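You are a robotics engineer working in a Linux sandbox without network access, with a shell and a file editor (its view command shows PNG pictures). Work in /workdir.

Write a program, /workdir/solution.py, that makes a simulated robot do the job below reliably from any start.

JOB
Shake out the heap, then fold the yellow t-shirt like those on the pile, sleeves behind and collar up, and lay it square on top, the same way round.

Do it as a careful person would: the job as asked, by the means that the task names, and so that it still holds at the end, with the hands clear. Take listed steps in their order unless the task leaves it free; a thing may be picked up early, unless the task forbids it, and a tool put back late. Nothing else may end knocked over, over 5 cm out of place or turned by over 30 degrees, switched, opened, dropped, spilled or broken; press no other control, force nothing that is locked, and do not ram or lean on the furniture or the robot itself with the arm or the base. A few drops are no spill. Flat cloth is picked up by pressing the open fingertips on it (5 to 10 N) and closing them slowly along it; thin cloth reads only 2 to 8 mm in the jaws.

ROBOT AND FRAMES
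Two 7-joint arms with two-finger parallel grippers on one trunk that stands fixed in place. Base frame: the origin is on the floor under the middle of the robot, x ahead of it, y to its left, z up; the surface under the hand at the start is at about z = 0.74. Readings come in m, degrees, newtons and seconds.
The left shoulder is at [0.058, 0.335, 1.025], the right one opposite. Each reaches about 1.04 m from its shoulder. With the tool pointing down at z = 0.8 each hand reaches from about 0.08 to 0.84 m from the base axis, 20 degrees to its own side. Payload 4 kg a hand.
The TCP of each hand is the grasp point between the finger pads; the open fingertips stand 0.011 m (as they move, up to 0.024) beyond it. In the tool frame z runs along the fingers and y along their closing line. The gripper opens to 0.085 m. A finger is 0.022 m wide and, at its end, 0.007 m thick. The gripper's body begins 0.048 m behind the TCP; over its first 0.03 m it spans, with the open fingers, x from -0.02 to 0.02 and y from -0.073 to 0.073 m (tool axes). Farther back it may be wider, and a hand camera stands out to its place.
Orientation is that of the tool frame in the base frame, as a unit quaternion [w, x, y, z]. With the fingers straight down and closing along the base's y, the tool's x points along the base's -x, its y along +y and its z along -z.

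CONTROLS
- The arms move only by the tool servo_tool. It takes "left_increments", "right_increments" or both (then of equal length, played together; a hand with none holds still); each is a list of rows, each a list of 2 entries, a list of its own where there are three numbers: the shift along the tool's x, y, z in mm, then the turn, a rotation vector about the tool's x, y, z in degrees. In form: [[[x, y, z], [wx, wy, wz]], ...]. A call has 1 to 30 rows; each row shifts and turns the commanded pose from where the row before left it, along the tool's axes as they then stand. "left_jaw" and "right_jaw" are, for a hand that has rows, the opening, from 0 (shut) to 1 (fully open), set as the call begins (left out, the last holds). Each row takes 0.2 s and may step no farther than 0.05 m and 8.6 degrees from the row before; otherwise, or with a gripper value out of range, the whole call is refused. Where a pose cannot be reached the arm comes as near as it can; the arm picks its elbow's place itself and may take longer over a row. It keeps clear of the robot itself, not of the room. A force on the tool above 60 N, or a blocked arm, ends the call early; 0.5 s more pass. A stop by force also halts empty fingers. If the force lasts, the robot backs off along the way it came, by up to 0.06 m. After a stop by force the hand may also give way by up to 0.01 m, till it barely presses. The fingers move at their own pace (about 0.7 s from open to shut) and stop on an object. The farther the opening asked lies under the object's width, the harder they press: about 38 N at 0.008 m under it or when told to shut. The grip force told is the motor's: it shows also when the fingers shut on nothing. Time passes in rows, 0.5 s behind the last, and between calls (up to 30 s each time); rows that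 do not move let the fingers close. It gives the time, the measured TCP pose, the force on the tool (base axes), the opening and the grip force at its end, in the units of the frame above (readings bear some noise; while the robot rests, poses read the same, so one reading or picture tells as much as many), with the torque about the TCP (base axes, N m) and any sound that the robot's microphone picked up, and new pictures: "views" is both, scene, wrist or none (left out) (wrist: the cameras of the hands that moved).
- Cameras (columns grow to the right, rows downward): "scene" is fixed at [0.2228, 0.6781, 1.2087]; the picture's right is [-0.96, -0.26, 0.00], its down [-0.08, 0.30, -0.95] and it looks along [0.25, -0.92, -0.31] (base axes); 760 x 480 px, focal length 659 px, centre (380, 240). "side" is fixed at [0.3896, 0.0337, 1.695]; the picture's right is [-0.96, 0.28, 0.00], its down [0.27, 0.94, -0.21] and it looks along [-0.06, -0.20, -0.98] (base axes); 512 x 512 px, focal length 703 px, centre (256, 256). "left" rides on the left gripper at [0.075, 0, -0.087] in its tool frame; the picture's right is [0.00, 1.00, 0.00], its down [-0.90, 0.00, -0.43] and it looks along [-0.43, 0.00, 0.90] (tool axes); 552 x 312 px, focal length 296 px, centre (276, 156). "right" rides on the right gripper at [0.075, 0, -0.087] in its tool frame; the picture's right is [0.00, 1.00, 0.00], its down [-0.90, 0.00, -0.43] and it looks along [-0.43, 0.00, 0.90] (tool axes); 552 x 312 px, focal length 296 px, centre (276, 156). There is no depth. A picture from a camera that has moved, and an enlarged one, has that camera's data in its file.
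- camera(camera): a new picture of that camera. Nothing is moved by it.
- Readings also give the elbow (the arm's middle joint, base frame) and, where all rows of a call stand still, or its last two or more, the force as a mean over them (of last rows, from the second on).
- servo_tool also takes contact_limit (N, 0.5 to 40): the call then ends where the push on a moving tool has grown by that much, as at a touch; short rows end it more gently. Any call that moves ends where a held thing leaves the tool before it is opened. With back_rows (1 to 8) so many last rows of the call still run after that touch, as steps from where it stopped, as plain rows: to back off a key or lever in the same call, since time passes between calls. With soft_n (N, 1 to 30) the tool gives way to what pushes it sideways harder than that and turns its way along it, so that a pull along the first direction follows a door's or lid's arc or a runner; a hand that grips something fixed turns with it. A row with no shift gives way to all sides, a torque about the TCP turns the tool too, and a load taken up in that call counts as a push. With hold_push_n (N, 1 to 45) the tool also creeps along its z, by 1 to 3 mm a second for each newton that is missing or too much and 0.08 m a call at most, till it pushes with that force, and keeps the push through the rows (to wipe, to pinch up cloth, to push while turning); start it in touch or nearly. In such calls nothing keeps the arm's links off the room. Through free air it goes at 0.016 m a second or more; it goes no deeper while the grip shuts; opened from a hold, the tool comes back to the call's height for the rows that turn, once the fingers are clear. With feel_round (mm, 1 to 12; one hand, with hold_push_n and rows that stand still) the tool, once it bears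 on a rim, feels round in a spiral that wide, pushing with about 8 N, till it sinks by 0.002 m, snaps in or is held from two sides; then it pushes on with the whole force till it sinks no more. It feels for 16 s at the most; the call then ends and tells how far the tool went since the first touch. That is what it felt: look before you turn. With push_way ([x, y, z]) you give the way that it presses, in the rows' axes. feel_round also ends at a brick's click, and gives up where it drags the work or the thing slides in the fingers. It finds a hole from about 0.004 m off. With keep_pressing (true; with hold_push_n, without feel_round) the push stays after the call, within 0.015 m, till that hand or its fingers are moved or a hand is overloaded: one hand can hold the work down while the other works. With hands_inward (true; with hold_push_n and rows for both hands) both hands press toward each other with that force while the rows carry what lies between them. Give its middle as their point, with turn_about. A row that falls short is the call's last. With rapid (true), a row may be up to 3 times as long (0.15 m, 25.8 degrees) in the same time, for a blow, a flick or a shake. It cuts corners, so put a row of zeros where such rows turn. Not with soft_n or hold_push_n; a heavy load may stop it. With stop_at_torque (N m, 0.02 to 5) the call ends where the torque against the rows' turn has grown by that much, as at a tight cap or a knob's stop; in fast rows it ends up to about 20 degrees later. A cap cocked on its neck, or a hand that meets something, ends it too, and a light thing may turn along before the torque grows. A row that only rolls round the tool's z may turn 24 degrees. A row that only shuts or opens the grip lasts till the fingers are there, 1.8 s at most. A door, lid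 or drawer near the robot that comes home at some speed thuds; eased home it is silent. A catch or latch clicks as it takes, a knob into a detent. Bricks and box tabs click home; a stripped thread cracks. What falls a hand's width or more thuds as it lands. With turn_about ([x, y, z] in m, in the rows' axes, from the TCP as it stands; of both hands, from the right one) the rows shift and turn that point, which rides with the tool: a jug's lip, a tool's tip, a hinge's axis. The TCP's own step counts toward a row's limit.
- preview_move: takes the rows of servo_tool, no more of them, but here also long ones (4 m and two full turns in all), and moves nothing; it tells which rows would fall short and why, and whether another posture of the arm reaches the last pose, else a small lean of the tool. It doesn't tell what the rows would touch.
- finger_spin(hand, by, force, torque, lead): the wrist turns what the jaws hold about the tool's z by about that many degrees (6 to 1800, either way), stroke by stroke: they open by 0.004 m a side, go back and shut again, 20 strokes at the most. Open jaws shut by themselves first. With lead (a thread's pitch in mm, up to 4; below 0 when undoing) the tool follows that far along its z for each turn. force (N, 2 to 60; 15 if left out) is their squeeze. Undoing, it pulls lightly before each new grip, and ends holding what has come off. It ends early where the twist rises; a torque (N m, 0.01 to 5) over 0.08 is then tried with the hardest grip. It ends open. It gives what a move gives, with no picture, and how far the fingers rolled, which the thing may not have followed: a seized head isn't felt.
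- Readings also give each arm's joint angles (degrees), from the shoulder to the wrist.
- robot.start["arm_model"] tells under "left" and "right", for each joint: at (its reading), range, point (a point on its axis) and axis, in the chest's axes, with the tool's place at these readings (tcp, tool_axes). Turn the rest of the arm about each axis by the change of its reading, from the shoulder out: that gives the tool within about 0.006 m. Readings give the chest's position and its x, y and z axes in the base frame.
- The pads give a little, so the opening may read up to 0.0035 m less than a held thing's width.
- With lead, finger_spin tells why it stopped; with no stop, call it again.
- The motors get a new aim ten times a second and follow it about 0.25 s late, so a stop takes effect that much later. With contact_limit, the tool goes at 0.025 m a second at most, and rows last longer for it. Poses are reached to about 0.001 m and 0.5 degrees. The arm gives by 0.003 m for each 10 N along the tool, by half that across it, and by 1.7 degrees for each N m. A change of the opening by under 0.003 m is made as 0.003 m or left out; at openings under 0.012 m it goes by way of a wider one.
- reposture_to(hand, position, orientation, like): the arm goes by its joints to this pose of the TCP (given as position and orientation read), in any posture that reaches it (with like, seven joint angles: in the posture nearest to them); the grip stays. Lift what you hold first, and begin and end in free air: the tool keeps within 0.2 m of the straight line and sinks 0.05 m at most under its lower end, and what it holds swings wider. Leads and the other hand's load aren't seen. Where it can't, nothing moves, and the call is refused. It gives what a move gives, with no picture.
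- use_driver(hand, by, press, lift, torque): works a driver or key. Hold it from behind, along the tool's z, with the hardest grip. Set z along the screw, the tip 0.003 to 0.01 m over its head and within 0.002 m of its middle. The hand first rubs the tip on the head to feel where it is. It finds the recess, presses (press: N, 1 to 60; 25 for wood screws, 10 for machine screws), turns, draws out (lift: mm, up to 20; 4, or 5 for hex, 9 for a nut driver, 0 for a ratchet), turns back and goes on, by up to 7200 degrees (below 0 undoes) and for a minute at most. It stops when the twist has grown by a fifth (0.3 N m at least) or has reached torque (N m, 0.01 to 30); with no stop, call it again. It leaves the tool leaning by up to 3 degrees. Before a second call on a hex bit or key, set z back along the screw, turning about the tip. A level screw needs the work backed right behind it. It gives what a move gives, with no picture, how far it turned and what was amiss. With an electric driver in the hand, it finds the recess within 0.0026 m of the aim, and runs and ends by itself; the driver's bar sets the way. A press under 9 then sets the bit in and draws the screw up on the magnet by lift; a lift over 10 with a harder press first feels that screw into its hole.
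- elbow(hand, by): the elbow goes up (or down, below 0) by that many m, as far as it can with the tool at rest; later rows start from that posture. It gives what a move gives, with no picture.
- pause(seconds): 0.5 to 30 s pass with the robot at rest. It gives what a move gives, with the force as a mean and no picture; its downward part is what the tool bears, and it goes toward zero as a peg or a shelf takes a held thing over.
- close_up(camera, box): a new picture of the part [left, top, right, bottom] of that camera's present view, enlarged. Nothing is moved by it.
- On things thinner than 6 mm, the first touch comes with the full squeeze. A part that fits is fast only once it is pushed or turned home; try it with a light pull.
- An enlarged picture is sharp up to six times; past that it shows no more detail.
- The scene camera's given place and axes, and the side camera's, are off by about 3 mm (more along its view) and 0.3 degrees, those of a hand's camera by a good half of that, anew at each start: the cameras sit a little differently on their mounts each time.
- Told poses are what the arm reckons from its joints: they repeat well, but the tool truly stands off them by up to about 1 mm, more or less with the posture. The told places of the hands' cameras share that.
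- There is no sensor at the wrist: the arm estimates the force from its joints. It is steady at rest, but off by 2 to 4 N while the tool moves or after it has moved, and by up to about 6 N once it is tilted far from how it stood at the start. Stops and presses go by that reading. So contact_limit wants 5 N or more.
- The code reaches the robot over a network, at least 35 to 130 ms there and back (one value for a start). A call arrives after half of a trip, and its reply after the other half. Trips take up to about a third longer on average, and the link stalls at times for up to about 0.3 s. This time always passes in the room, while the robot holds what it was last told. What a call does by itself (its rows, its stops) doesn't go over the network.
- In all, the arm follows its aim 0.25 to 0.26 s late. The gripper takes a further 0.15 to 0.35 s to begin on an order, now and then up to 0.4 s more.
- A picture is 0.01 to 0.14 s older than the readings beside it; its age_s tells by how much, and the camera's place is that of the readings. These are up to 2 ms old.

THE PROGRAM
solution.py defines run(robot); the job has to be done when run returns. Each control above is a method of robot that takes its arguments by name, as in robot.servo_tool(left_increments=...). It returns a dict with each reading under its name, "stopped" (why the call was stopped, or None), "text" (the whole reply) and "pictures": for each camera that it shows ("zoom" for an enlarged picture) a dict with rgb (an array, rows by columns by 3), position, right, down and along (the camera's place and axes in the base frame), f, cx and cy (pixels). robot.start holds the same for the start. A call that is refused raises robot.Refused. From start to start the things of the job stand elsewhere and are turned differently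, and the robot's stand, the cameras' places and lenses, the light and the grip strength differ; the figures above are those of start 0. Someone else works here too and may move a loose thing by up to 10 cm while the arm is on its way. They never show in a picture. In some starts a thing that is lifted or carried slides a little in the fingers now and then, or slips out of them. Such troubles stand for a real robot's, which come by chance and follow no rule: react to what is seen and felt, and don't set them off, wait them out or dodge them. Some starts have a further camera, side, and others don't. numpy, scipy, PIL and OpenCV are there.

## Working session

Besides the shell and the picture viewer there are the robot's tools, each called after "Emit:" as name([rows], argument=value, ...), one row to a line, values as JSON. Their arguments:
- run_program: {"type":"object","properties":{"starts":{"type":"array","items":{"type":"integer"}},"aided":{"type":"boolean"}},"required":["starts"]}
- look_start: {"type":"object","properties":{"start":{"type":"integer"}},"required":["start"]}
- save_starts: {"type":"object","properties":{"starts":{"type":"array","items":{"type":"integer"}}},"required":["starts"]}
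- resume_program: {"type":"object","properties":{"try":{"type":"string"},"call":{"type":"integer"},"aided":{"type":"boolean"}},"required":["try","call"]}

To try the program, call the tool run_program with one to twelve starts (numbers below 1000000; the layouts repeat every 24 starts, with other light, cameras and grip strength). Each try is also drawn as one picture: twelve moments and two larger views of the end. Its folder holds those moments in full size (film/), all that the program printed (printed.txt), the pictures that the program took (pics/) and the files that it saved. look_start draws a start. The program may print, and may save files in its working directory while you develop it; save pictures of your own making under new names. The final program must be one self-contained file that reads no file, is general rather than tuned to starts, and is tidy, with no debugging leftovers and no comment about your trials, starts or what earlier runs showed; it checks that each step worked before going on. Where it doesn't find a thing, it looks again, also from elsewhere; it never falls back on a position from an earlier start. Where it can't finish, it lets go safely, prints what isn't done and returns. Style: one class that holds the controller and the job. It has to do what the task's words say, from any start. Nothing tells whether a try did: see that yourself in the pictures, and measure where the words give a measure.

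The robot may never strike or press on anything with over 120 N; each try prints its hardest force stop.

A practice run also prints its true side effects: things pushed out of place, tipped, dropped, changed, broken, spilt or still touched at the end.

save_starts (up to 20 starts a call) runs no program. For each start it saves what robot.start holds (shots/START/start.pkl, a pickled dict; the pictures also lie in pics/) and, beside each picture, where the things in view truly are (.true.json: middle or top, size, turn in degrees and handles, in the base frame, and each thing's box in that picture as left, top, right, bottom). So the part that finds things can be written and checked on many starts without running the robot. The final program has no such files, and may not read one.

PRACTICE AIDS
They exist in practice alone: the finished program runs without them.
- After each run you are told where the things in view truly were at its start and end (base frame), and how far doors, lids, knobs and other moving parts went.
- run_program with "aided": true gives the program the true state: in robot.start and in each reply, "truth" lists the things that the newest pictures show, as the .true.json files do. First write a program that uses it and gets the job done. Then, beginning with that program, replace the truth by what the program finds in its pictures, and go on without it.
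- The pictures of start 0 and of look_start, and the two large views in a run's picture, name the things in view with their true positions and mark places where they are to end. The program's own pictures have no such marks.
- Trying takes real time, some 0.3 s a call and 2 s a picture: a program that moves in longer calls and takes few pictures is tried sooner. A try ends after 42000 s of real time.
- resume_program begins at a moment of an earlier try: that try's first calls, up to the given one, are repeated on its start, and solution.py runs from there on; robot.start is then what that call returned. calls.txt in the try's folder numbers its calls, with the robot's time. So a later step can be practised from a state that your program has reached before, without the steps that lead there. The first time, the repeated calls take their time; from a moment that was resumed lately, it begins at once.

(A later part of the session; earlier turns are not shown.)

```bash
cd /workdir && ls && wc -l src/*.py && cat gen.py && cat src/z_dev.py && cat src/y_final.py
```

```text
__pycache__
base.py
cp.py
ds.py
e16.py
e17.py
ed.py
exp1.py
exp2.py
exp3.py
exp4.py
fl.py
g1.py
gen.py
gp.py
hc.py
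hd.py
hf.py
kin.py
m.py
mk.sh
mk_mock.py
mk_mock2.py
mk_run.sh
mk_run2.sh
mm.py
mock.py
mont.py
off.py
ortho.py
pf.py
pf2.py
pics
pk.py
pr.py
runs
shots
solution.py
src
src_v1
src_v2
src_v3
src_v4
src_v5
src_v6
src_v7
st.py
start0
stp.py
strip.py
sw.py
t1.py
t10.py
t11.py
t12.py
t13.py
t14.py
t15.py
t16.py
t2.py
t3.py
t4.py
t5.py
t6.py
t7.py
t8.py
t9.py
v
  233 src/a_head.py
  337 src/b_motion.py
  259 src/c_vision.py
  348 src/d_job.py
   13 src/x_exp.py
   10 src/y_final.py
    6 src/y_gen.py
    3 src/y_run.py
  139 src/z_dev.py
 1348 total
import pickle
def gen(VS):
    st={s:pickle.load(open(f'shots/{s}/start.pkl','rb'))['left_position'] for s in VS}
    open('src/y_gen.py','w').write(f'''
STARTS = {st}
VARIANTS = {VS}

def run(robot):
    dev_run(robot, VARIANTS[min(STARTS, key=lambda s: distance(STARTS[s], robot.start["left_position"]))])
''')

import time, builtins
class Dev(Folder):
    V = {}
    def __init__(self, robot):
        self.t0 = time.time(); self.k = 0; self.truths = {}; self.view = None
        self.logf = open("log.txt", "w")
        self.reading = robot.start
        outer = self
        globals()["print"] = lambda *a: outer.log("PRINT", *a)
        class Spy:
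            start = robot.start; Refused = robot.Refused; n = 0
            def __getattr__(s, name):
                def call(**kw):
                    r = getattr(robot, name)(**kw); s.n += 1
                    for t in r.get("truth") or []: outer.truths[t["name"]] = t
                    odd = {k: str(v)[:60] for k, v in r.items() if not k.startswith(("left_", "right_", "chest", "left joints", "right joints", "stopped in")) and k not in ("text", "clock", "pictures", "truth", "stops so far") and v is not None and "times" not in k}
                    if "clock" in r:
                        f = lambda v, n=3: " ".join(f"{x:.{n}f}" for x in v)
                        outer.log(f"#{s.n} {name} rows={len(kw.get('left_increments') or kw.get('right_increments') or [])}", {k: v for k, v in kw.items() if "incr" not in k and "jaw" not in k and k not in ("position", "orientation", "like")}, *[f"| {h[0]} {f(r[h+'_position'],4)} E {f(r[h+'_elbow'],2) if h+'_elbow' in r else ''} F {f(r[h+'_contact_force'],1)} w {r[h+'_width']*1000:.1f}" for h in HANDS if h + "_increments" in kw or name == "elbow"], ("ODD " + str(odd)) if odd else "", clock=r["clock"])
                    return r
                return call
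        super().__init__(Spy())
    def log(self, *a, clock=None):
        builtins.print(f"[{time.time()-self.t0:5.0f} {clock or self.reading.get('clock', 0):5.1f}]", *a, file=self.logf, flush=True)
    def note(self, *a):
        self.log("NOTE", *[f"R({x.middle.round(3)} {heading(x.up):.1f} L{x.length:.3f} W{x.width:.3f})" if isinstance(x, Rectangle) else np.round(x, 3) if isinstance(x, (np.ndarray, float)) else x for x in a])
    def choose_places(self):
        self.flat_places = None; super().choose_places(); self.spreads_left = self.V.get("spreads", 5)
        self.flat_places.sort(key=lambda p: -np.sign(heading(p.up)) * self.V.get("prefer", 0))
        self.note(self.near, self.far, self.right_end, self.left_end, self.pile, self.pile_top, self.work_y, self.flat_places[0], [round(heading(p.up)) for p in self.flat_places])
    def is_smooth(self, view, packet):
        along, aside = packet.local(MAP)
        chest = morph(view["yellow"], cv2.MORPH_ERODE, 0.006) & (along > 0.01) & (along < packet.length / 2) & (abs(aside) < 0.06)
        self.note("smooth", float((cv2.morphologyEx(view["light"], cv2.MORPH_BLACKHAT, disc(0.012))[chest] > 0.25).mean()))
        return super().is_smooth(view, packet)
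    def best_draw(self, strip):
        d = super().best_draw(strip); self.note("draw", d); return d
    def swing_over(self, starts, ends, heights, roll, way):
        import sys
        if sys._getframe(2).f_code.co_name != "fold_in_half" or len(starts) < 2: return super().swing_over(starts, ends, heights, roll, way)
        first = dict(self.twist); r0 = sys._getframe(1).f_locals["rolls"][0]
        def neck(tag):
            self.stand(HANDS, 1, views="wrist"); t = self.truths.get("yellow t-shirt")
            if t: self.note("NECK", tag, f"ahead {(np.array(t['neck'][:2]) - np.mean(list(ends.values()), axis=0)) @ way * 1000:.0f} z {(t['neck'][2] - TABLE_Z) * 1000:.0f}", [self.reading[h + "_width"] for h in HANDS])
        for r1 in self.V.get("tests", ()):
            try: super().swing_over(starts, ends, (heights[0], 0.035), r1 - r0, way)
            except Setback as e: self.note("test", r1, e); self.check_hold(); continue
            neck(f"{r0}>{r1}")
            self.twist = self.rolled(first, starts, way, r1 - r0)
            super().swing_over(ends, starts, (0.035, 0.03), r0 - r1, way); self.twist = first
        super().swing_over(starts, ends, heights, roll, way); neck(f"{r0}>{r0 + roll} last")
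    def stack(self, *a):
        try: super().stack(*a)
        finally:
            if self.V.get("toss_end") and self.V.get("carried"): self.take_off_pile(); self.put_down(); self.look_at_pile(); self.look()
    def look_at_pile(self):
        super().look_at_pile(); self.note("pile", self.pile, "call", self.robot.n)
    def look(self):
        self.view = super().look(); self.show("look"); return self.view
    def find_hem(self, view):
        shirt = super().find_hem(view); self.note("hem", shirt)
        if self.V.pop("toss_first", 0):
            self.toss_by_corner(view); view.update(self.look()); return self.find_hem(view)
        return shirt
    def shake_out(self):
        r = super().shake_out(); self.note("flat", r[1], "call", self.robot.n); return r
    def fold_side(self, *a):
        r = super().fold_side(*a); self.note("side", r[1], "strip", fit_rectangle(r[0]["shirt"], r[1].up), "call", self.robot.n); return r
    def find_packet(self, up):
        try: p = super().find_packet(up)
        finally: self.note("packet fit", fit_rectangle(self.view["shirt"], up), area(self.view["blue"]))
        self.note("packet", p[1]); return p
    def snap(self, name):
        try:
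            r = self.robot.camera(camera="scene"); self.j = getattr(self, "j", 0) + 1
            cv2.imwrite(f"c{self.j}_{name}.jpg", r["pictures"]["scene"]["rgb"][..., ::-1])
        except Exception as e: self.log("snap failed", e)
    def lead(self, *a):
        import sys
        super().lead(*a)
        if sys._getframe(1).f_code.co_name == "carry" and self.V.get("snap", 1): self.snap("carry")
    def stretch(self, *a):
        s = super().stretch(*a); self.note("span", s); return s
    def plan_grips(self, points, closing, goals, rolls=(0, 0)):
        try:
            r = super().plan_grips(points, closing, goals, rolls); self.planned = (closing, rolls); return r
        except Setback as e:
            if self.flat_places: self.log("NOPLAN", e, rolls, {h[0]: (points[h].round(2).tolist(), goals[h].round(2).tolist()) for h in points})
            raise
    def pinch(self, plan, *a, **k):
        points, closing = plan.points, self.planned[0]
        self.log("PINCH", {h[0]: (points[h].round(3).tolist(), round(float((plan.twist[h] + 90 + bearing(points) - heading(closing) + 90) % 180 - 90)), round(float(np.linalg.norm(plan.tilts[h])))) for h in points})
        self.show("look", points.values(), again=True)
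        r = super().pinch(plan, *a, **k)
        self.note("held", [self.reading[h + "_width"] for h in r], "RETRY" * any(distance(r[h], points[h]) > 1e-4 for h in r))
        return r
    def show(self, name, points=(), again=False):
        self.k += not again; view = self.view
        img = cv2.resize(view["image"][..., ::-1], None, fx=2, fy=2, interpolation=cv2.INTER_CUBIC)
        px = lambda p: tuple((cell_of(p[:2])[::-1] * 2 + 0.5).round().astype(int).tolist())
        cs, _ = cv2.findContours(view["shirt"].astype(np.uint8), cv2.RETR_LIST, cv2.CHAIN_APPROX_NONE)
        cv2.drawContours(img, [c * 2 for c in cs], -1, (255, 0, 255), 1)
        for p in points: cv2.circle(img, px(p), 6, (0, 0, 255), 2)
        t = self.truths.get("yellow t-shirt")
        if t:
            for p, s in zip(t["own_corners"] + [t["neck"]], "HhSsN"): cv2.putText(img, s, px(np.array(p) + [-0.006, 0.006, 0]), 0, 0.6, (255, 255, 0), 2)
            if not again: self.log("TRUTH", self.k, {k: v for k, v in t.items() if k not in ("name", "corners")})
        c = (cell_of(MAP[view["shirt"]].min(0) / 2 + MAP[view["shirt"]].max(0) / 2)[::-1] * 2).tolist()
        if not again: np.savez_compressed(f"s{self.k:02d}.npz", shirt=view["shirt"], blue=view["blue"], light=(view.get("light", view["shirt"]) * morph(view["shirt"], cv2.MORPH_DILATE, 0.01)).astype(np.float16))
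        cv2.imwrite(f"s{self.k:02d}.png", cv2.getRectSubPix(img, (540, 540), tuple(c)))
    def lies_square(self):
        ok = super().lies_square(); self.V['carried'] = 1
        picture = self.reading["pictures"][LEFT if self.pile.middle[1] > 0.1 else RIGHT]
        try:
            sun, up, waves = self.find_print(picture, self.pile_top + 0.025)
            cloth = blobs(morph(self.classify(picture, self.pile_top + 0.01)["yellow"], cv2.MORPH_OPEN, 0.002), 0)[0]
            self.note("square", ok, "sun", np.array(self.pile.local(sun)) - self.pile.local(self.pile_print[0]), "turn", heading(up) - heading(self.pile_print[1]), "waves", waves / self.pile_print[2], "over", self.pile.outside(MAP[cloth]).max())
        except Setback: self.note("square: no print")
        self.is_smooth(self.classify(picture, self.pile_top + 0.01), self.pile)
        np.savez_compressed("endpic.npz", pile=np.r_[self.pile.middle, self.pile.up, self.pile.length, self.pile.width, self.pile_top], prnt=np.r_[self.pile_print[0], self.pile_print[1], self.pile_print[2]], **{k: v for k, v in picture.items() if k in ("rgb", "position", "right", "down", "along", "f", "cx", "cy")})
        self.log("TRUTH end", self.truths.get("yellow t-shirt"))
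        pic = self.enlarge(LEFT if self.pile.middle[1] > 0.1 else RIGHT, picture, self.pile._replace(length=0.26, width=0.26).corners(), self.pile_top)
        a, b = np.meshgrid(np.arange(.15, -.15, -.3 / 540), np.arange(.15, -.15, -.3 / 540), indexing="ij")
        o = np.dstack([self.pile.point(a[..., None], b[..., None]), np.full(a.shape, self.pile_top + 0.015)]) - pic["position"]; d = o @ pic["along"]
        im = cv2.remap(pic["rgb"][..., ::-1].copy(), (pic["cx"] + pic["f"] * (o @ pic["right"]) / d - .5).astype("f"), (pic["cy"] + pic["f"] * (o @ pic["down"]) / d - .5).astype("f"), cv2.INTER_CUBIC)
        np.savez_compressed(f's{self.k+1:02d}_end.npz', im=im); cv2.rectangle(im, (108, 90), (432, 450), (0, 255, 0), 1)
        self.k += 1; cv2.imwrite(f"s{self.k:02d}_end.png", im)
        if self.V.pop("reject_once", 0): return False
        return ok

def dev_run(robot, V):
    d = Dev(robot); d.V = dict(V); d.note("variant", V)
    globals().update({k: v for k, v in V.items() if k.isupper()})
    try:
        d.work(V.get("attempts", 3))
    except Exception:
        import traceback
        d.log(traceback.format_exc()); builtins.print(traceback.format_exc()[-80:])


def run(robot):
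    folder = Folder(robot)
    try:
        folder.work()
    except (GiveUp, robot.Refused) as reason:
        with contextlib.suppress(robot.Refused):
            folder.put_down()
        print("Not done:", reason)
```

```bash
cd /workdir && cat src/a_head.py src/b_motion.py
```

```text
"""Shake out a heaped t-shirt, fold it like the ones on the pile and lay it on top."""
import contextlib
import itertools
from typing import NamedTuple

import cv2
import numpy as np
from scipy import ndimage, optimize
from scipy.spatial.transform import Rotation

LEFT, RIGHT = HANDS = ("left", "right")
OTHER = {LEFT: RIGHT, RIGHT: LEFT}
SIDE = {LEFT: 1.0, RIGHT: -1.0}
SHOULDER = {hand: np.array([0.058, 0.335 * SIDE[hand], 1.025]) for hand in HANDS}
UPPER_ARM, FOREARM, HAND_LENGTH = 0.421, 0.314, 0.334
ELBOW_UP = [0, 3, -8, 57, 0, 100, -8]
FINGERS_DOWN = Rotation.from_quat([0, 1, 0, 0])
HAND_BALLS = np.array([     # x, y, z in the tool's axes and radius of balls that enclose the hand and its camera
    [0, 0, 0.005, 0.018], [0, 0.03, -0.03, 0.025], [0, -0.03, -0.03, 0.025], [0, 0.038, -0.07, 0.028], [0, -0.038, -0.07, 0.028],
    [0, 0, -0.11, 0.045], [0, 0, -0.16, 0.05], [0, 0, -0.21, 0.055], [0, 0, -0.26, 0.055], [0, 0, -0.31, 0.06],
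    [0.075, 0.028, -0.1, 0.03], [0.075, -0.028, -0.1, 0.03]])

TABLE_Z = 0.74
TIP = 0.024                 # shut fingertips beyond the TCP
OPEN = 0.085
CELL = 0.002                # cell size of the maps seen from above
MAP = np.stack(np.meshgrid(np.arange(1.06, 0.12, -CELL), np.arange(1.0, -0.9, -CELL), indexing="ij"), -1)

FARTHEST = 0.965            # how far from its shoulder a hand still works on the table
FARTHEST_ON_PILE = 0.995    # ... and on the pile
EMPTY = 0.0005              # shut fingers that read less than this hold nothing
THIN = 0.0013               # ... less than this, no more than an edge,
THICK = 0.005               # ... and more than this, both halves of the folded shirt
PUSH = 7.0                  # force of the fingertips on the cloth in a pinch
SPREAD_BITE = 0.03          # opening of the fingers for a pinch: to shake the shirt out,
SIDE_BITE = 0.026           # ... to fold a side,
HALF_BITE = 0.03            # ... to fold it in half,
CREASE_BITE = 0.028         # ... to carry it by its crease
STACK_BITE = 0.045          # ... and to carry it by all layers of its shoulders
INSET = 0.008               # how far inside an edge the outer fingertip stands to pinch several layers
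HEM_ALLOWANCE = 0.002       # how far beyond the pile's edge a side is creased at the hem
ARMHOLE_ALLOWANCE = 0.007   # ... and at the armhole
SIDE_STROKE = 0.012         # how far the opened fingers stroke a folded side flat
HALF_ROLLS = (-45, 45)      # how the hands are turned from the way of the half fold, at its start and its end
SLEEVE_GRIP = 0.017         # how far beyond the body a sleeve is pinched at the most
UPPER_SHARE = 0.515         # the share of the shirt's length that shows on top when it is folded
DRAG = 0.025                # how far the folded shirt is drawn along as it is laid on the pile

HALF_LANDING = 0.02
HALF_INSET = 0.006
MOST_DRAW = 0.12

SHIRT_WIDTH, SHIRT_LENGTH, SLEEVE_SPAN, COLLAR_WIDTH = 0.285, 0.385, 0.445, 0.09
ARMHOLE = 0.09              # from the collar's end of the shirt down to the middle of the armhole


class Setback(Exception):
    """A step did not come off; the shirt has to be looked at anew."""


class GiveUp(Exception):
    """The job cannot be finished."""


class Plan(NamedTuple):
    """By hand: where it pinches, where it takes the cloth, its turn from the line of the pair and its tilt in the pinch."""
    points: dict
    goals: dict
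    twist: dict
    tilts: dict


def unit(v):
    v = np.asarray(v, float)
    return v / (np.linalg.norm(v) + 1e-12)


def across(v):
    """The plane vector v turned a quarter turn to the left."""
    return np.array([-v[1], v[0]])


def distance(a, b):
    return float(np.linalg.norm(np.asarray(a) - b))


def heading(v):
    return float(np.degrees(np.arctan2(v[1], v[0])))


def bearing(points):
    """How far the line between the two hands' points is turned from lying crosswise before the robot."""
    return heading(-across(points[LEFT] - points[RIGHT])) if len(points) == 2 else 0.0


def reach(hand, point):
    return distance(point, SHOULDER[hand][:2])


def effort(points):
    """How awkward it is for the hands to work at their points: far out, cramped or one behind the other."""
    reaches = np.array([reach(hand, point) for hand, point in points.items()])
    strain = (reaches / 0.8) ** 6 + (0.28 / reaches) ** 4 + 100 * np.maximum(reaches + 0.02 - FARTHEST, 0)
    return float(strain.sum() + (bearing(points) / 80) ** 2)


def direction(degrees):
    return np.array([np.cos(np.radians(degrees)), np.sin(np.radians(degrees))])


def above(xy, height):
    """The place so high over a point of the table."""
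    return np.array([xy[0], xy[1], TABLE_Z + height])


def disc(radius):
    size = 2 * int(round(radius / CELL)) + 1
    return cv2.getStructuringElement(cv2.MORPH_ELLIPSE, (size, size))


def morph(mask, operation, radius):
    return cv2.morphologyEx(mask.astype(np.uint8), operation, disc(radius)) > 0


def blobs(mask, least_area):
    """The connected parts of a map mask, largest first."""
    count, labels, stats, _ = cv2.connectedComponentsWithStats(mask.astype(np.uint8))
    order = sorted(range(1, count), key=lambda i: -stats[i, cv2.CC_STAT_AREA])
    return [labels == i for i in order if stats[i, cv2.CC_STAT_AREA] * CELL ** 2 >= least_area]


def area(mask):
    return float(mask.sum()) * CELL ** 2


def cell_of(xy):
    """Row and column of plane points in the maps."""
    return (MAP[0, 0] - np.asarray(xy)) / CELL


def outline(mask):
    contours, _ = cv2.findContours(mask.astype(np.uint8), cv2.RETR_EXTERNAL, cv2.CHAIN_APPROX_NONE)
    cells = max(contours, key=len)[:, 0]
    return MAP[cells[:, 1], cells[:, 0]]


def sample(values, places):
    """A map's values at plane points."""
    return ndimage.map_coordinates(values, np.moveaxis(cell_of(places), -1, 0), order=1, mode="nearest")


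def tip(mask, way, depth=0.035):
    """The middle of the part of a mask that reaches farthest along a direction."""
    end = mask & (MAP @ way > (MAP[mask] @ way).max() - depth)
    return MAP[max(blobs(end, 0), key=lambda part: (MAP[part] @ way).max())].mean(0)


class Rectangle(NamedTuple):
    """A shirt's place on the table; up points to its collar."""
    middle: np.ndarray
    up: np.ndarray
    length: float
    width: float

    def local(self, points):
        return (points - self.middle) @ self.up, (points - self.middle) @ across(self.up)

    def point(self, along, aside):
        return self.middle + self.up * along + across(self.up) * aside

    def points(self, pairs):
        return self.point(pairs[:, :1], pairs[:, 1:])

    def corners(self):
        return self.points(np.array([(1, 1), (1, -1), (-1, -1), (-1, 1)]) * (self.length / 2, self.width / 2))

    def outside(self, points):
        """How far points lie beyond the edges."""
        along, aside = self.local(points)
        return np.maximum(abs(along) - self.length / 2, abs(aside) - self.width / 2)


def end_of(mask, frame, aside):
    """How far along a frame a mask reaches under the whole width of a finger that stands so far aside."""
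    along, offset = frame.local(MAP[mask])
    return min(along[abs(offset - aside - shift) < 0.003].max() for shift in (-0.008, 0, 0.008))


def shoulder_grips(mask, frame, depth):
    """Two places so deep inside the shoulders of a shirt whose sides are folded, as (along, aside) in its frame."""
    along, aside = frame.local(MAP[mask])
    top, half, grips = frame.length / 2, frame.width / 2, []
    for side in (1, -1):
        edge = min((side * aside[abs(top - along - below) < 0.003]).max() for below in (0.045, 0.06))
        out = side * np.clip(edge - 0.018, half - 0.03, half - 0.016)
        grips.append((np.clip(end_of(mask, frame, out), top - 0.04, top - 0.018) - depth, out))
    return np.array(grips)


def fit_rectangle(mask, up):
    """The rectangle that the outline of a mask follows; up is roughly the way of its length."""
    points, middle = outline(mask), MAP[mask].mean(0)
    for _ in range(4):
        along, aside = (points - middle) @ up, (points - middle) @ across(up)
        flanks = [(abs(along) < 0.32 * np.ptp(along)) & (aside * sign > 0) for sign in (1, -1)]
        ends = [(abs(aside) < 0.065) & (along * sign > 0.35 * np.ptp(along)) for sign in (1, -1)]
        if min(part.sum() for part in flanks + ends) < 3:
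            raise Setback("the outline is no rectangle")
        slants = [np.polyfit(along[side], aside[side], 1)[0] for side in flanks]
        if np.ptp(along) < 0.3:
            slants.append(-np.polyfit(aside[ends[1]], along[ends[1]], 1)[0])
        left, right = np.median(aside[flanks[0]]), np.median(aside[flanks[1]])
        top, bottom = along[ends[0]].max(), np.percentile(along[ends[1]], 25)
        middle = middle + up * (top + bottom) / 2 + across(up) * (left + right) / 2
        up = unit(up + across(up) * np.mean(slants))
    return Rectangle(middle, up, top - bottom, left - right)


class Folder:
    """The controller of the two arms and the job that they do."""

    def __init__(self, robot):
        self.robot = robot
        self.reading = robot.start
        self.aim = {}
        self.yaw = {hand: 180.0 * SIDE[hand] for hand in HANDS}
        self.holding = set()
        self.twist = {}
        self.chance = np.random.default_rng(0)
        self.spreads_left = 16
        self.near = self.far = self.left_end = self.right_end = self.on_table = None
        self.pile = self.pile_top = self.pile_print = self.work_y = self.flat_places = None
        self.take_measured_poses(HANDS)

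    # ------------------------------------------------------------------ moving the arms

    def take_measured_poses(self, hands):
        for hand in hands:
            w, x, y, z = self.reading[hand + "_orientation"]
            self.aim[hand] = (np.array(self.reading[hand + "_position"]), Rotation.from_quat([x, y, z, w]))

    def tips(self, hand):
        """Where the shut fingertips are aimed."""
        position, rotation = self.aim[hand]
        return position + rotation.apply([0, 0, TIP])

    @staticmethod
    def attitude(hand, place, yaw, tilt=(0, 0)):
        """Fingers down, turned by yaw; their tips lean by the plane vector tilt (degrees), and out or in as far as reach needs."""
        offset = np.asarray(place) - SHOULDER[hand]
        outward, leans = unit(offset[:2]), np.radians(np.arange(-200, 400) * 0.2)
        tilts = np.radians(tilt) + leans[:, None] * outward
        angles = np.linalg.norm(tilts, axis=1)
        wrists = offset - HAND_LENGTH * np.c_[tilts * np.sinc(angles / np.pi)[:, None], -np.cos(angles)]
        span = np.linalg.norm(wrists, axis=1)
        bend = np.arccos(np.clip((span ** 2 + FOREARM ** 2 - UPPER_ARM ** 2) / (2 * span * FOREARM), -1, 1))
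        kink = np.arctan2(wrists[:, 2], wrists[:, :2] @ outward) - bend + np.pi / 2 - tilts @ outward
        strain = np.maximum(span - 0.715, 0) + np.maximum(0.27 - span, 0) + 0.1 * np.maximum(kink - np.radians(106), 0)
        x, y = tilts[np.argmin(strain + 1e-4 * abs(leans))]
        return Rotation.from_rotvec([y, -x, 0]) * Rotation.from_euler("z", yaw, degrees=True) * FINGERS_DOWN

    @staticmethod
    def clearance(poses):
        """The gap between the two arms with their hands at these TCP poses."""
        balls = []
        for hand, (position, rotation) in poses.items():
            wrist = position + rotation.apply([0, 0, TIP - HAND_LENGTH])
            line, span = unit(wrist - SHOULDER[hand]), distance(wrist, SHOULDER[hand])
            ahead = min((UPPER_ARM ** 2 - FOREARM ** 2 + span ** 2) / (2 * span), UPPER_ARM)
            elbow = SHOULDER[hand] + line * ahead + unit([0, 0, 1] - line * line[2]) * np.sqrt(UPPER_ARM ** 2 - ahead ** 2)
            middles = np.r_[position + rotation.apply(HAND_BALLS[:, :3]), np.linspace(wrist, elbow, 6), np.linspace(elbow, SHOULDER[hand], 6)]
            balls.append((middles, np.r_[HAND_BALLS[:, 3], np.full(12, 0.06)]))
        (first, first_radii), (second, second_radii) = balls
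        return float((np.linalg.norm(first[:, None] - second, axis=-1) - first_radii[:, None] - second_radii).min())

    def leeway(self, position, rotation):
        """The gap from the body of a hand at this TCP pose to the wall behind the table, and to the pile unless it works there."""
        middles, radii = position + rotation.apply(HAND_BALLS[1:, :3]), HAND_BALLS[1:, 3]
        gaps = self.far - middles[:, 0]
        if self.pile.outside((position + rotation.apply([0, 0, TIP]))[:2]) > 0.042:
            gaps = np.minimum(gaps, np.maximum(middles[:, 2] - self.pile_top, self.pile.outside(middles[:, :2])))
        return float((gaps - radii).min())

    def send(self, poses, jaws=None, **options):
        """Play one TCP pose a row for each hand. Returns whether all rows were run."""
        count = len(next(iter(poses.values())))
        for first in range(0, count, 30):
            arguments = dict(options)
            for hand, sequence in poses.items():
                rows = []
                for position, rotation in sequence[first:first + 30]:
                    last_position, last_rotation = self.aim[hand]
                    back = last_rotation.inv()
                    rows.append([(1000 * back.apply(position - last_position)).tolist(),
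                                 (back * rotation).as_rotvec(degrees=True).tolist()])
                    self.aim[hand] = (position, rotation)
                arguments[hand + "_increments"] = rows
                if jaws and hand in jaws:
                    arguments[hand + "_jaw"] = float(jaws[hand] / OPEN)
            self.reading = self.robot.servo_tool(**arguments)
            astray = max(distance(self.reading[hand + "_position"], self.aim[hand][0]) for hand in poses)
            fell_short = any("out of reach" in key for key in self.reading)
            if self.reading["stopped"] or fell_short or astray > 0.02 or "hold_push_n" in options:
                self.take_measured_poses(poses)
            if self.reading["stopped"] or astray > 0.02:
                return False
        return True

    def stand(self, hands, rows, jaws=None, **options):
        return self.send({hand: [self.aim[hand]] * rows for hand in hands}, jaws, **options)

    def travel(self, routes, step=0.04, jaws=None, **options):
        """Move the fingertips together through their stations, each (place, yaw or None[, tilt])."""
        rapid = step > 0.045
        most_turn, most_shift = (np.radians(16.0), 0.145) if rapid else (np.radians(8.5), 0.049)
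        poses, yaws = {hand: [self.aim[hand]] for hand in routes}, dict(self.yaw)
        for stations in zip(*routes.values()):
            legs = {}
            for hand, (place, yaw, *tilt) in zip(routes, stations):
                position, rotation = poses[hand][-1]
                start = position + rotation.apply([0, 0, TIP])
                yaw = yaws[hand] if yaw is None else yaw
                deviation = (rotation * self.attitude(hand, start, yaws[hand]).inv()).as_rotvec()
                legs[hand] = (start, np.asarray(place, float), yaws[hand], yaw, np.array(tilt[0] if tilt else (0, 0)), deviation)
                yaws[hand] = yaw
            count = max(1, *(int(np.ceil(distance(leg[0], leg[1]) / step - 1e-6)) for leg in legs.values()))
            while True:
                rows = {hand: [self.pose_on_leg(hand, leg, (i + 1) / count) for i in range(count)] for hand, leg in legs.items()}
                pairs = [pair for hand in routes for pair in zip(poses[hand][-1:] + rows[hand], rows[hand])]
                if all((a[1].inv() * b[1]).magnitude() <= most_turn and distance(a[0], b[0]) <= most_shift for a, b in pairs):
                    break
                count += 1
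                if count > 90:
                    raise Setback("a hand cannot be led that way")
            for hand in routes:
                poses[hand] += rows[hand]
        least = min(self.clearance(self.aim) - 0.002, 0.0)
        if any(self.clearance({**self.aim, **dict(zip(poses, row))}) < least for row in zip(*poses.values())):
            raise Setback("the arms would meet")
        self.yaw = yaws
        if rapid:
            options["rapid"] = True
        return self.send({hand: sequence[1:] for hand, sequence in poses.items()}, jaws, **options)

    def pose_on_leg(self, hand, leg, share):
        start, end, first_yaw, last_yaw, tilt, deviation = leg
        place = start + (end - start) * share
        rotation = self.attitude(hand, place, first_yaw + (last_yaw - first_yaw) * share, tilt * share)
        rotation = Rotation.from_rotvec(deviation * (1 - share)) * rotation
        return place - rotation.apply([0, 0, TIP]), rotation

    def withdraw(self, shift=0.0):
        """Raise the empty hands high over the table, elbows up and wrists in the middle of their range."""
        for hand in HANDS:
            position, rotation = self.aim[hand]
            if position[2] < TABLE_Z + 0.15:
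                self.send({hand: [(position + [0, 0, rise], rotation) for rise in (0.04, 0.08, 0.12)]}, {hand: OPEN})
        for hand in sorted(HANDS, key=lambda hand: -SIDE[hand] * self.aim[hand][0][1]):
            place = np.array([0.434, 0.28 * SIDE[hand] + shift, 1.31])
            if distance(self.tips(hand), place) < 0.005:
                continue
            self.yaw[hand] = 180.0 * SIDE[hand]
            rotation = self.attitude(hand, place, self.yaw[hand], (35, 0))
            x, y, z, w = rotation.as_quat()
            self.reading = self.robot.reposture_to(hand=hand, position=(place - rotation.apply([0, 0, TIP])).tolist(),
                                                   orientation=[w, x, y, z], like=ELBOW_UP)
            self.take_measured_poses([hand])

    def approach(self, routes, jaws):
        """Move the empty hands quickly along their routes; if an arm is in the way, once more from high over the table."""
        for _ in range(2):
            with contextlib.suppress(Setback):
                if self.travel(routes, 0.1, jaws):
                    return
            self.withdraw()
        raise Setback("a hand does not get to its place")

    def raise_elbows(self):
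        """Bring an elbow that has sagged toward the other arm back up over its own."""
        for hand in HANDS:
            position, rotation = self.aim[hand]
            wrist = position + rotation.apply([0, 0, TIP - HAND_LENGTH])
            outward = SIDE[hand] * across(unit((wrist - SHOULDER[hand])[:2]))
            if (self.reading[hand + "_elbow"] - SHOULDER[hand])[:2] @ outward < -0.07:
                with contextlib.suppress(self.robot.Refused):
                    self.reading = self.robot.elbow(hand=hand, by=0.1)

    @staticmethod
    def park_pose(hand, y):
        """Where a hand waits while the other works about this far to the side."""
        return np.array([0.36, SIDE[hand] * np.clip(0.5 + SIDE[hand] * y, 0.33, 0.75), 1.06]), 160.0 * SIDE[hand]

    # ------------------------------------------------------------------ handling cloth

    def is_empty(self, hand):
        return self.reading[hand + "_width"] < EMPTY

    def check_hold(self):
        if any(self.is_empty(hand) for hand in self.holding):
            raise Setback("the cloth is not in the fingers")

    def stations(self, points, height, tilts=None, twist=None):
        """A station for each hand over its point. A pair turns with the line between its points and splays when close.

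        With tilts, the fingertips stay level.
        """
        result = {}
        for hand, point in points.items():
            yaw, tilt = bearing(points) + (twist or self.twist)[hand], np.array(tilts[hand] if tilts else (0, 0), float)
            if len(points) == 2:
                inward = points[OTHER[hand]] - point
                axis = direction(yaw) if tilts else unit(inward)
                splay = np.clip((0.25 - np.linalg.norm(inward)) * 160, 0, 18) * np.clip(1.4 * unit(inward) @ axis, -1, 1)
                tilt += axis * np.sign(splay) * max(abs(splay) - max(np.sign(splay) * tilt @ axis, 0), 0)
            result[hand] = (above(point, height[hand] if isinstance(height, dict) else height), yaw, tilt)
        return result

    @staticmethod
    def rolled(angles, points, way, roll):
        """The angles of a pair of hands once each has rolled its inner side so far toward a plane vector."""
        if len(points) == 1:
            return angles
        return {hand: angles[hand] + roll * np.sign(across(points[OTHER[hand]] - points[hand]) @ way) for hand in points}

    def lead(self, course, step=0.04):
        """Move the hands through a course of (points, height[, tilts[, twist]])."""
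        stations = [self.stations(*moment) for moment in course]
        arrived = self.travel({hand: [each[hand] for each in stations] for hand in stations[0]}, step)
        self.check_hold()
        if not arrived:
            raise Setback("a move was cut short")

    @staticmethod
    def level_stance(hand, point, closing):
        """A closing direction near the given one, and a tilt, that reach a point with both fingertips level."""
        changes, leans = (grid.ravel() for grid in np.meshgrid(np.arange(-90, 91, 10), np.arange(-60, 61, 3), indexing="ij"))
        free = direction(heading(closing) + changes + 90)
        fingers = np.c_[(free * np.sin(np.radians(leans))).T, -np.cos(np.radians(leans))]
        span = np.linalg.norm(above(point, 0) - SHOULDER[hand] - HAND_LENGTH * fingers, axis=1)
        costs = np.where((span > 0.27) & (span < 0.713), abs(changes) + abs(leans) + leans ** 2 / 60, np.inf)
        best = np.argmin(costs)
        if np.isinf(costs[best]):
            raise Setback("the cloth is out of reach")
        return heading(closing) + changes[best], free[:, best] * leans[best]

    def plan_grips(self, points, closing, goals, rolls=(0, 0)):
        """Twists and tilts for a pinch that leave the wrists room to go on to the goals, and the arms room beside each other.

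        A pair may be rolled from the closing direction, by one angle at the points and another at the goals.
        """
        lines = self.rolled(dict.fromkeys(points, heading(closing)), points, closing, rolls[0])
        changes = self.rolled(dict.fromkeys(points, 0), points, closing, rolls[1] - rolls[0])
        choices, tilts = {}, {}
        for hand, point in points.items():
            line, tilts[hand] = self.level_stance(hand, point, direction(lines[hand]))

            def strain(twist):
                return max(abs(twist + change + bearing(at) - 178 * SIDE[hand] - heading(at[hand] - SHOULDER[hand][:2]))
                           for at, change in ((points, 0), (goals, changes[hand])))

            twists = sorted((line - 90 - bearing(points) + 180 * k for k in range(-4, 5)), key=strain)
            if strain(twists[0]) > 160 or reach(hand, goals[hand]) > (FARTHEST_ON_PILE if self.pile.outside(goals[hand]) < 0 else FARTHEST):
                raise Setback("a hand cannot get from the cloth to its goal")
            choices[hand] = twists[:2 if strain(twists[1]) < 160 else 1]

        def poses(*moment):
            turns = {hand: (place, self.attitude(hand, place, *rest)) for hand, (place, *rest) in self.stations(*moment).items()}
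            return {hand: (place - turn.apply([0, 0, TIP]), turn) for hand, (place, turn) in turns.items()}

        def gap(twist):
            moments = [poses(points, 0.0, tilts, twist), poses(points, 0.15, tilts, twist)]
            for share, height in ((0.3, 0.16), (0.6, 0.18), (1, 0.05)) if any(rolls) else ((1, 0.05),):
                moments.append(poses({hand: points[hand] + share * (goals[hand] - points[hand]) for hand in points}, height, None,
                                     {hand: twist[hand] + share * changes[hand] for hand in points}))
            gaps = [self.leeway(*pose) + 0.004 for moment in moments for pose in moment.values()]
            gaps += [self.clearance(moment) for moment in moments if len(moment) == 2]
            return min(gaps + [0.03])

        twist = max((dict(zip(choices, pair)) for pair in itertools.product(*choices.values())), key=gap)
        if gap(twist) < 0.006:
            raise Setback("the arms have no room")
        return twist, tilts

    def share_out(self, points, closing, goals, rolls=(0, 0)):
        """Which hand takes which of one or two points to its goal, as a Plan; None if the arms cannot."""
        options = [(dict(zip(hands, points)), dict(zip(hands, goals))) for hands in itertools.permutations(HANDS, len(points))]
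        for option in sorted(options, key=lambda option: sum(map(effort, option))):
            if max(abs(bearing(at)) for at in option) < 110:
                with contextlib.suppress(Setback):
                    return Plan(*option, *self.plan_grips(option[0], closing, option[1], rolls))
        return None

    def nudge(self, shifts, jaws=None):
        """Shift the fingertips by one offset a row from where they are, turning the hands only as far as reach needs."""
        poses = {}
        for hand, rows in shifts.items():
            start, rotation = self.tips(hand), self.aim[hand][1]
            fingers = rotation.apply([0, 0, 1])
            tilt = unit(fingers[:2]) * np.degrees(np.arccos(min(-fingers[2], 1)))
            relative = self.attitude(hand, start, 0, tilt).inv() * rotation
            turns = [self.attitude(hand, start + shift, 0, tilt) * relative for shift in rows]
            poses[hand] = [(start + shift - turn.apply([0, 0, TIP]), turn) for shift, turn in zip(rows, turns)]
        self.send(poses, jaws)

    def pinch(self, plan, bite, inside, height=0.004, least=THIN):
        """Press each hand's open fingertips on the cloth at its point and shut them.

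        A hand that gets less than the least tries again a little nearer to the point inside. Returns the points that are held.
        """
        points, _, self.twist, tilts = plan
        routes = {hand: [station] for hand, station in self.stations(points, height + 0.1, tilts).items()}
        for hand in set(HANDS) - set(points):
            routes[hand] = [self.park_pose(hand, points[OTHER[hand]][1])]
        self.approach(routes, dict.fromkeys(points, bite))
        if len(points) == 2:
            self.raise_elbows()
        self.lead([(points, height + rise, tilts) for rise in (0.03, 0.01, 0.0)])
        points, empty = dict(points), list(points)
        for attempt in range(3):
            if attempt:
                steps = {hand: 0.011 * unit(inside - points[hand]) for hand in empty}
                points.update({hand: points[hand] + step for hand, step in steps.items()})
                self.nudge({hand: [np.r_[step * share, rise] for share, rise in ((0, 0.02), (0, 0.03), (1, 0.03), (1, 0.02), (1, 0.01), (1, 0.004))]
                            for hand, step in steps.items()}, dict.fromkeys(empty, bite))
            self.stand(empty, 3, hold_push_n=PUSH)
            self.stand(empty, 2, dict.fromkeys(empty, 0.0), hold_push_n=PUSH)
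            empty = [hand for hand in empty if self.reading[hand + "_width"] < least]
            if not empty:
                break
        self.holding = set(points)
        self.check_hold()
        return points

    def let_go(self, stroke=(0, 0), opening=0.018):
        """Open the fingers, stroke the pinched bit flat along a plane vector and rise."""
        hands = sorted(self.holding)
        self.holding = set()
        if hands:
            self.stand(hands, 2, dict.fromkeys(hands, opening))
            shifts = [np.r_[stroke, 0] / 2, *(np.r_[stroke, rise] for rise in (0, 0.02, 0.055, 0.09))]
            self.nudge(dict.fromkeys(hands, shifts))

    def put_down(self):
        """Lay whatever is still in the fingers on the free part of the table, let go and withdraw."""
        hands = [hand for hand in sorted(self.holding) if not self.is_empty(hand)]
        places = {hand: self.tips(hand) for hand in hands}
        if hands and max(place[2] for place in places.values()) > TABLE_Z + 0.04:
            shift = np.array([self.near + 0.22, self.work_y]) - np.mean(list(places.values()), axis=0)[:2]
            with contextlib.suppress(Setback):
                for hand in self.holding.difference(hands):
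                    self.travel({hand: [(self.tips(hand) + [0, 0, 0.08], None), self.park_pose(hand, self.work_y)]}, 0.1, {hand: OPEN})
            with contextlib.suppress(Setback):
                self.travel({hand: [(np.r_[place[:2], max(place[2], TABLE_Z + 0.45)], None), (above(place[:2] + shift + [0.08, 0], 0.45), None),
                                    (above(place[:2] + shift - [0.08, 0], 0.03), None)] for hand, place in places.items()})
        self.let_go(opening=0.04)
        self.withdraw()

    def shake(self, depth=0.11, times=2):
        strokes = {hand: [(self.aim[hand][0] - [0, 0, depth], self.aim[hand][1]), self.aim[hand]] * times
                   for hand in sorted(self.holding)}
        self.send(strokes, rapid=True)
        self.check_hold()

    def stretch(self, most, slack=0.012):
        """Draw the two hands apart until the cloth between them is taut. Returns the span to hold it with."""
        left, right = self.tips(LEFT), self.tips(RIGHT)
        way = unit(left - right) * max(most - distance(left, right), 0.004) / 2
        taut = not self.travel({LEFT: [(left + way, None)], RIGHT: [(right - way, None)]}, 0.005, contact_limit=5.0)
        self.check_hold()
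        return distance(self.tips(LEFT), self.tips(RIGHT)) - slack * taut
```

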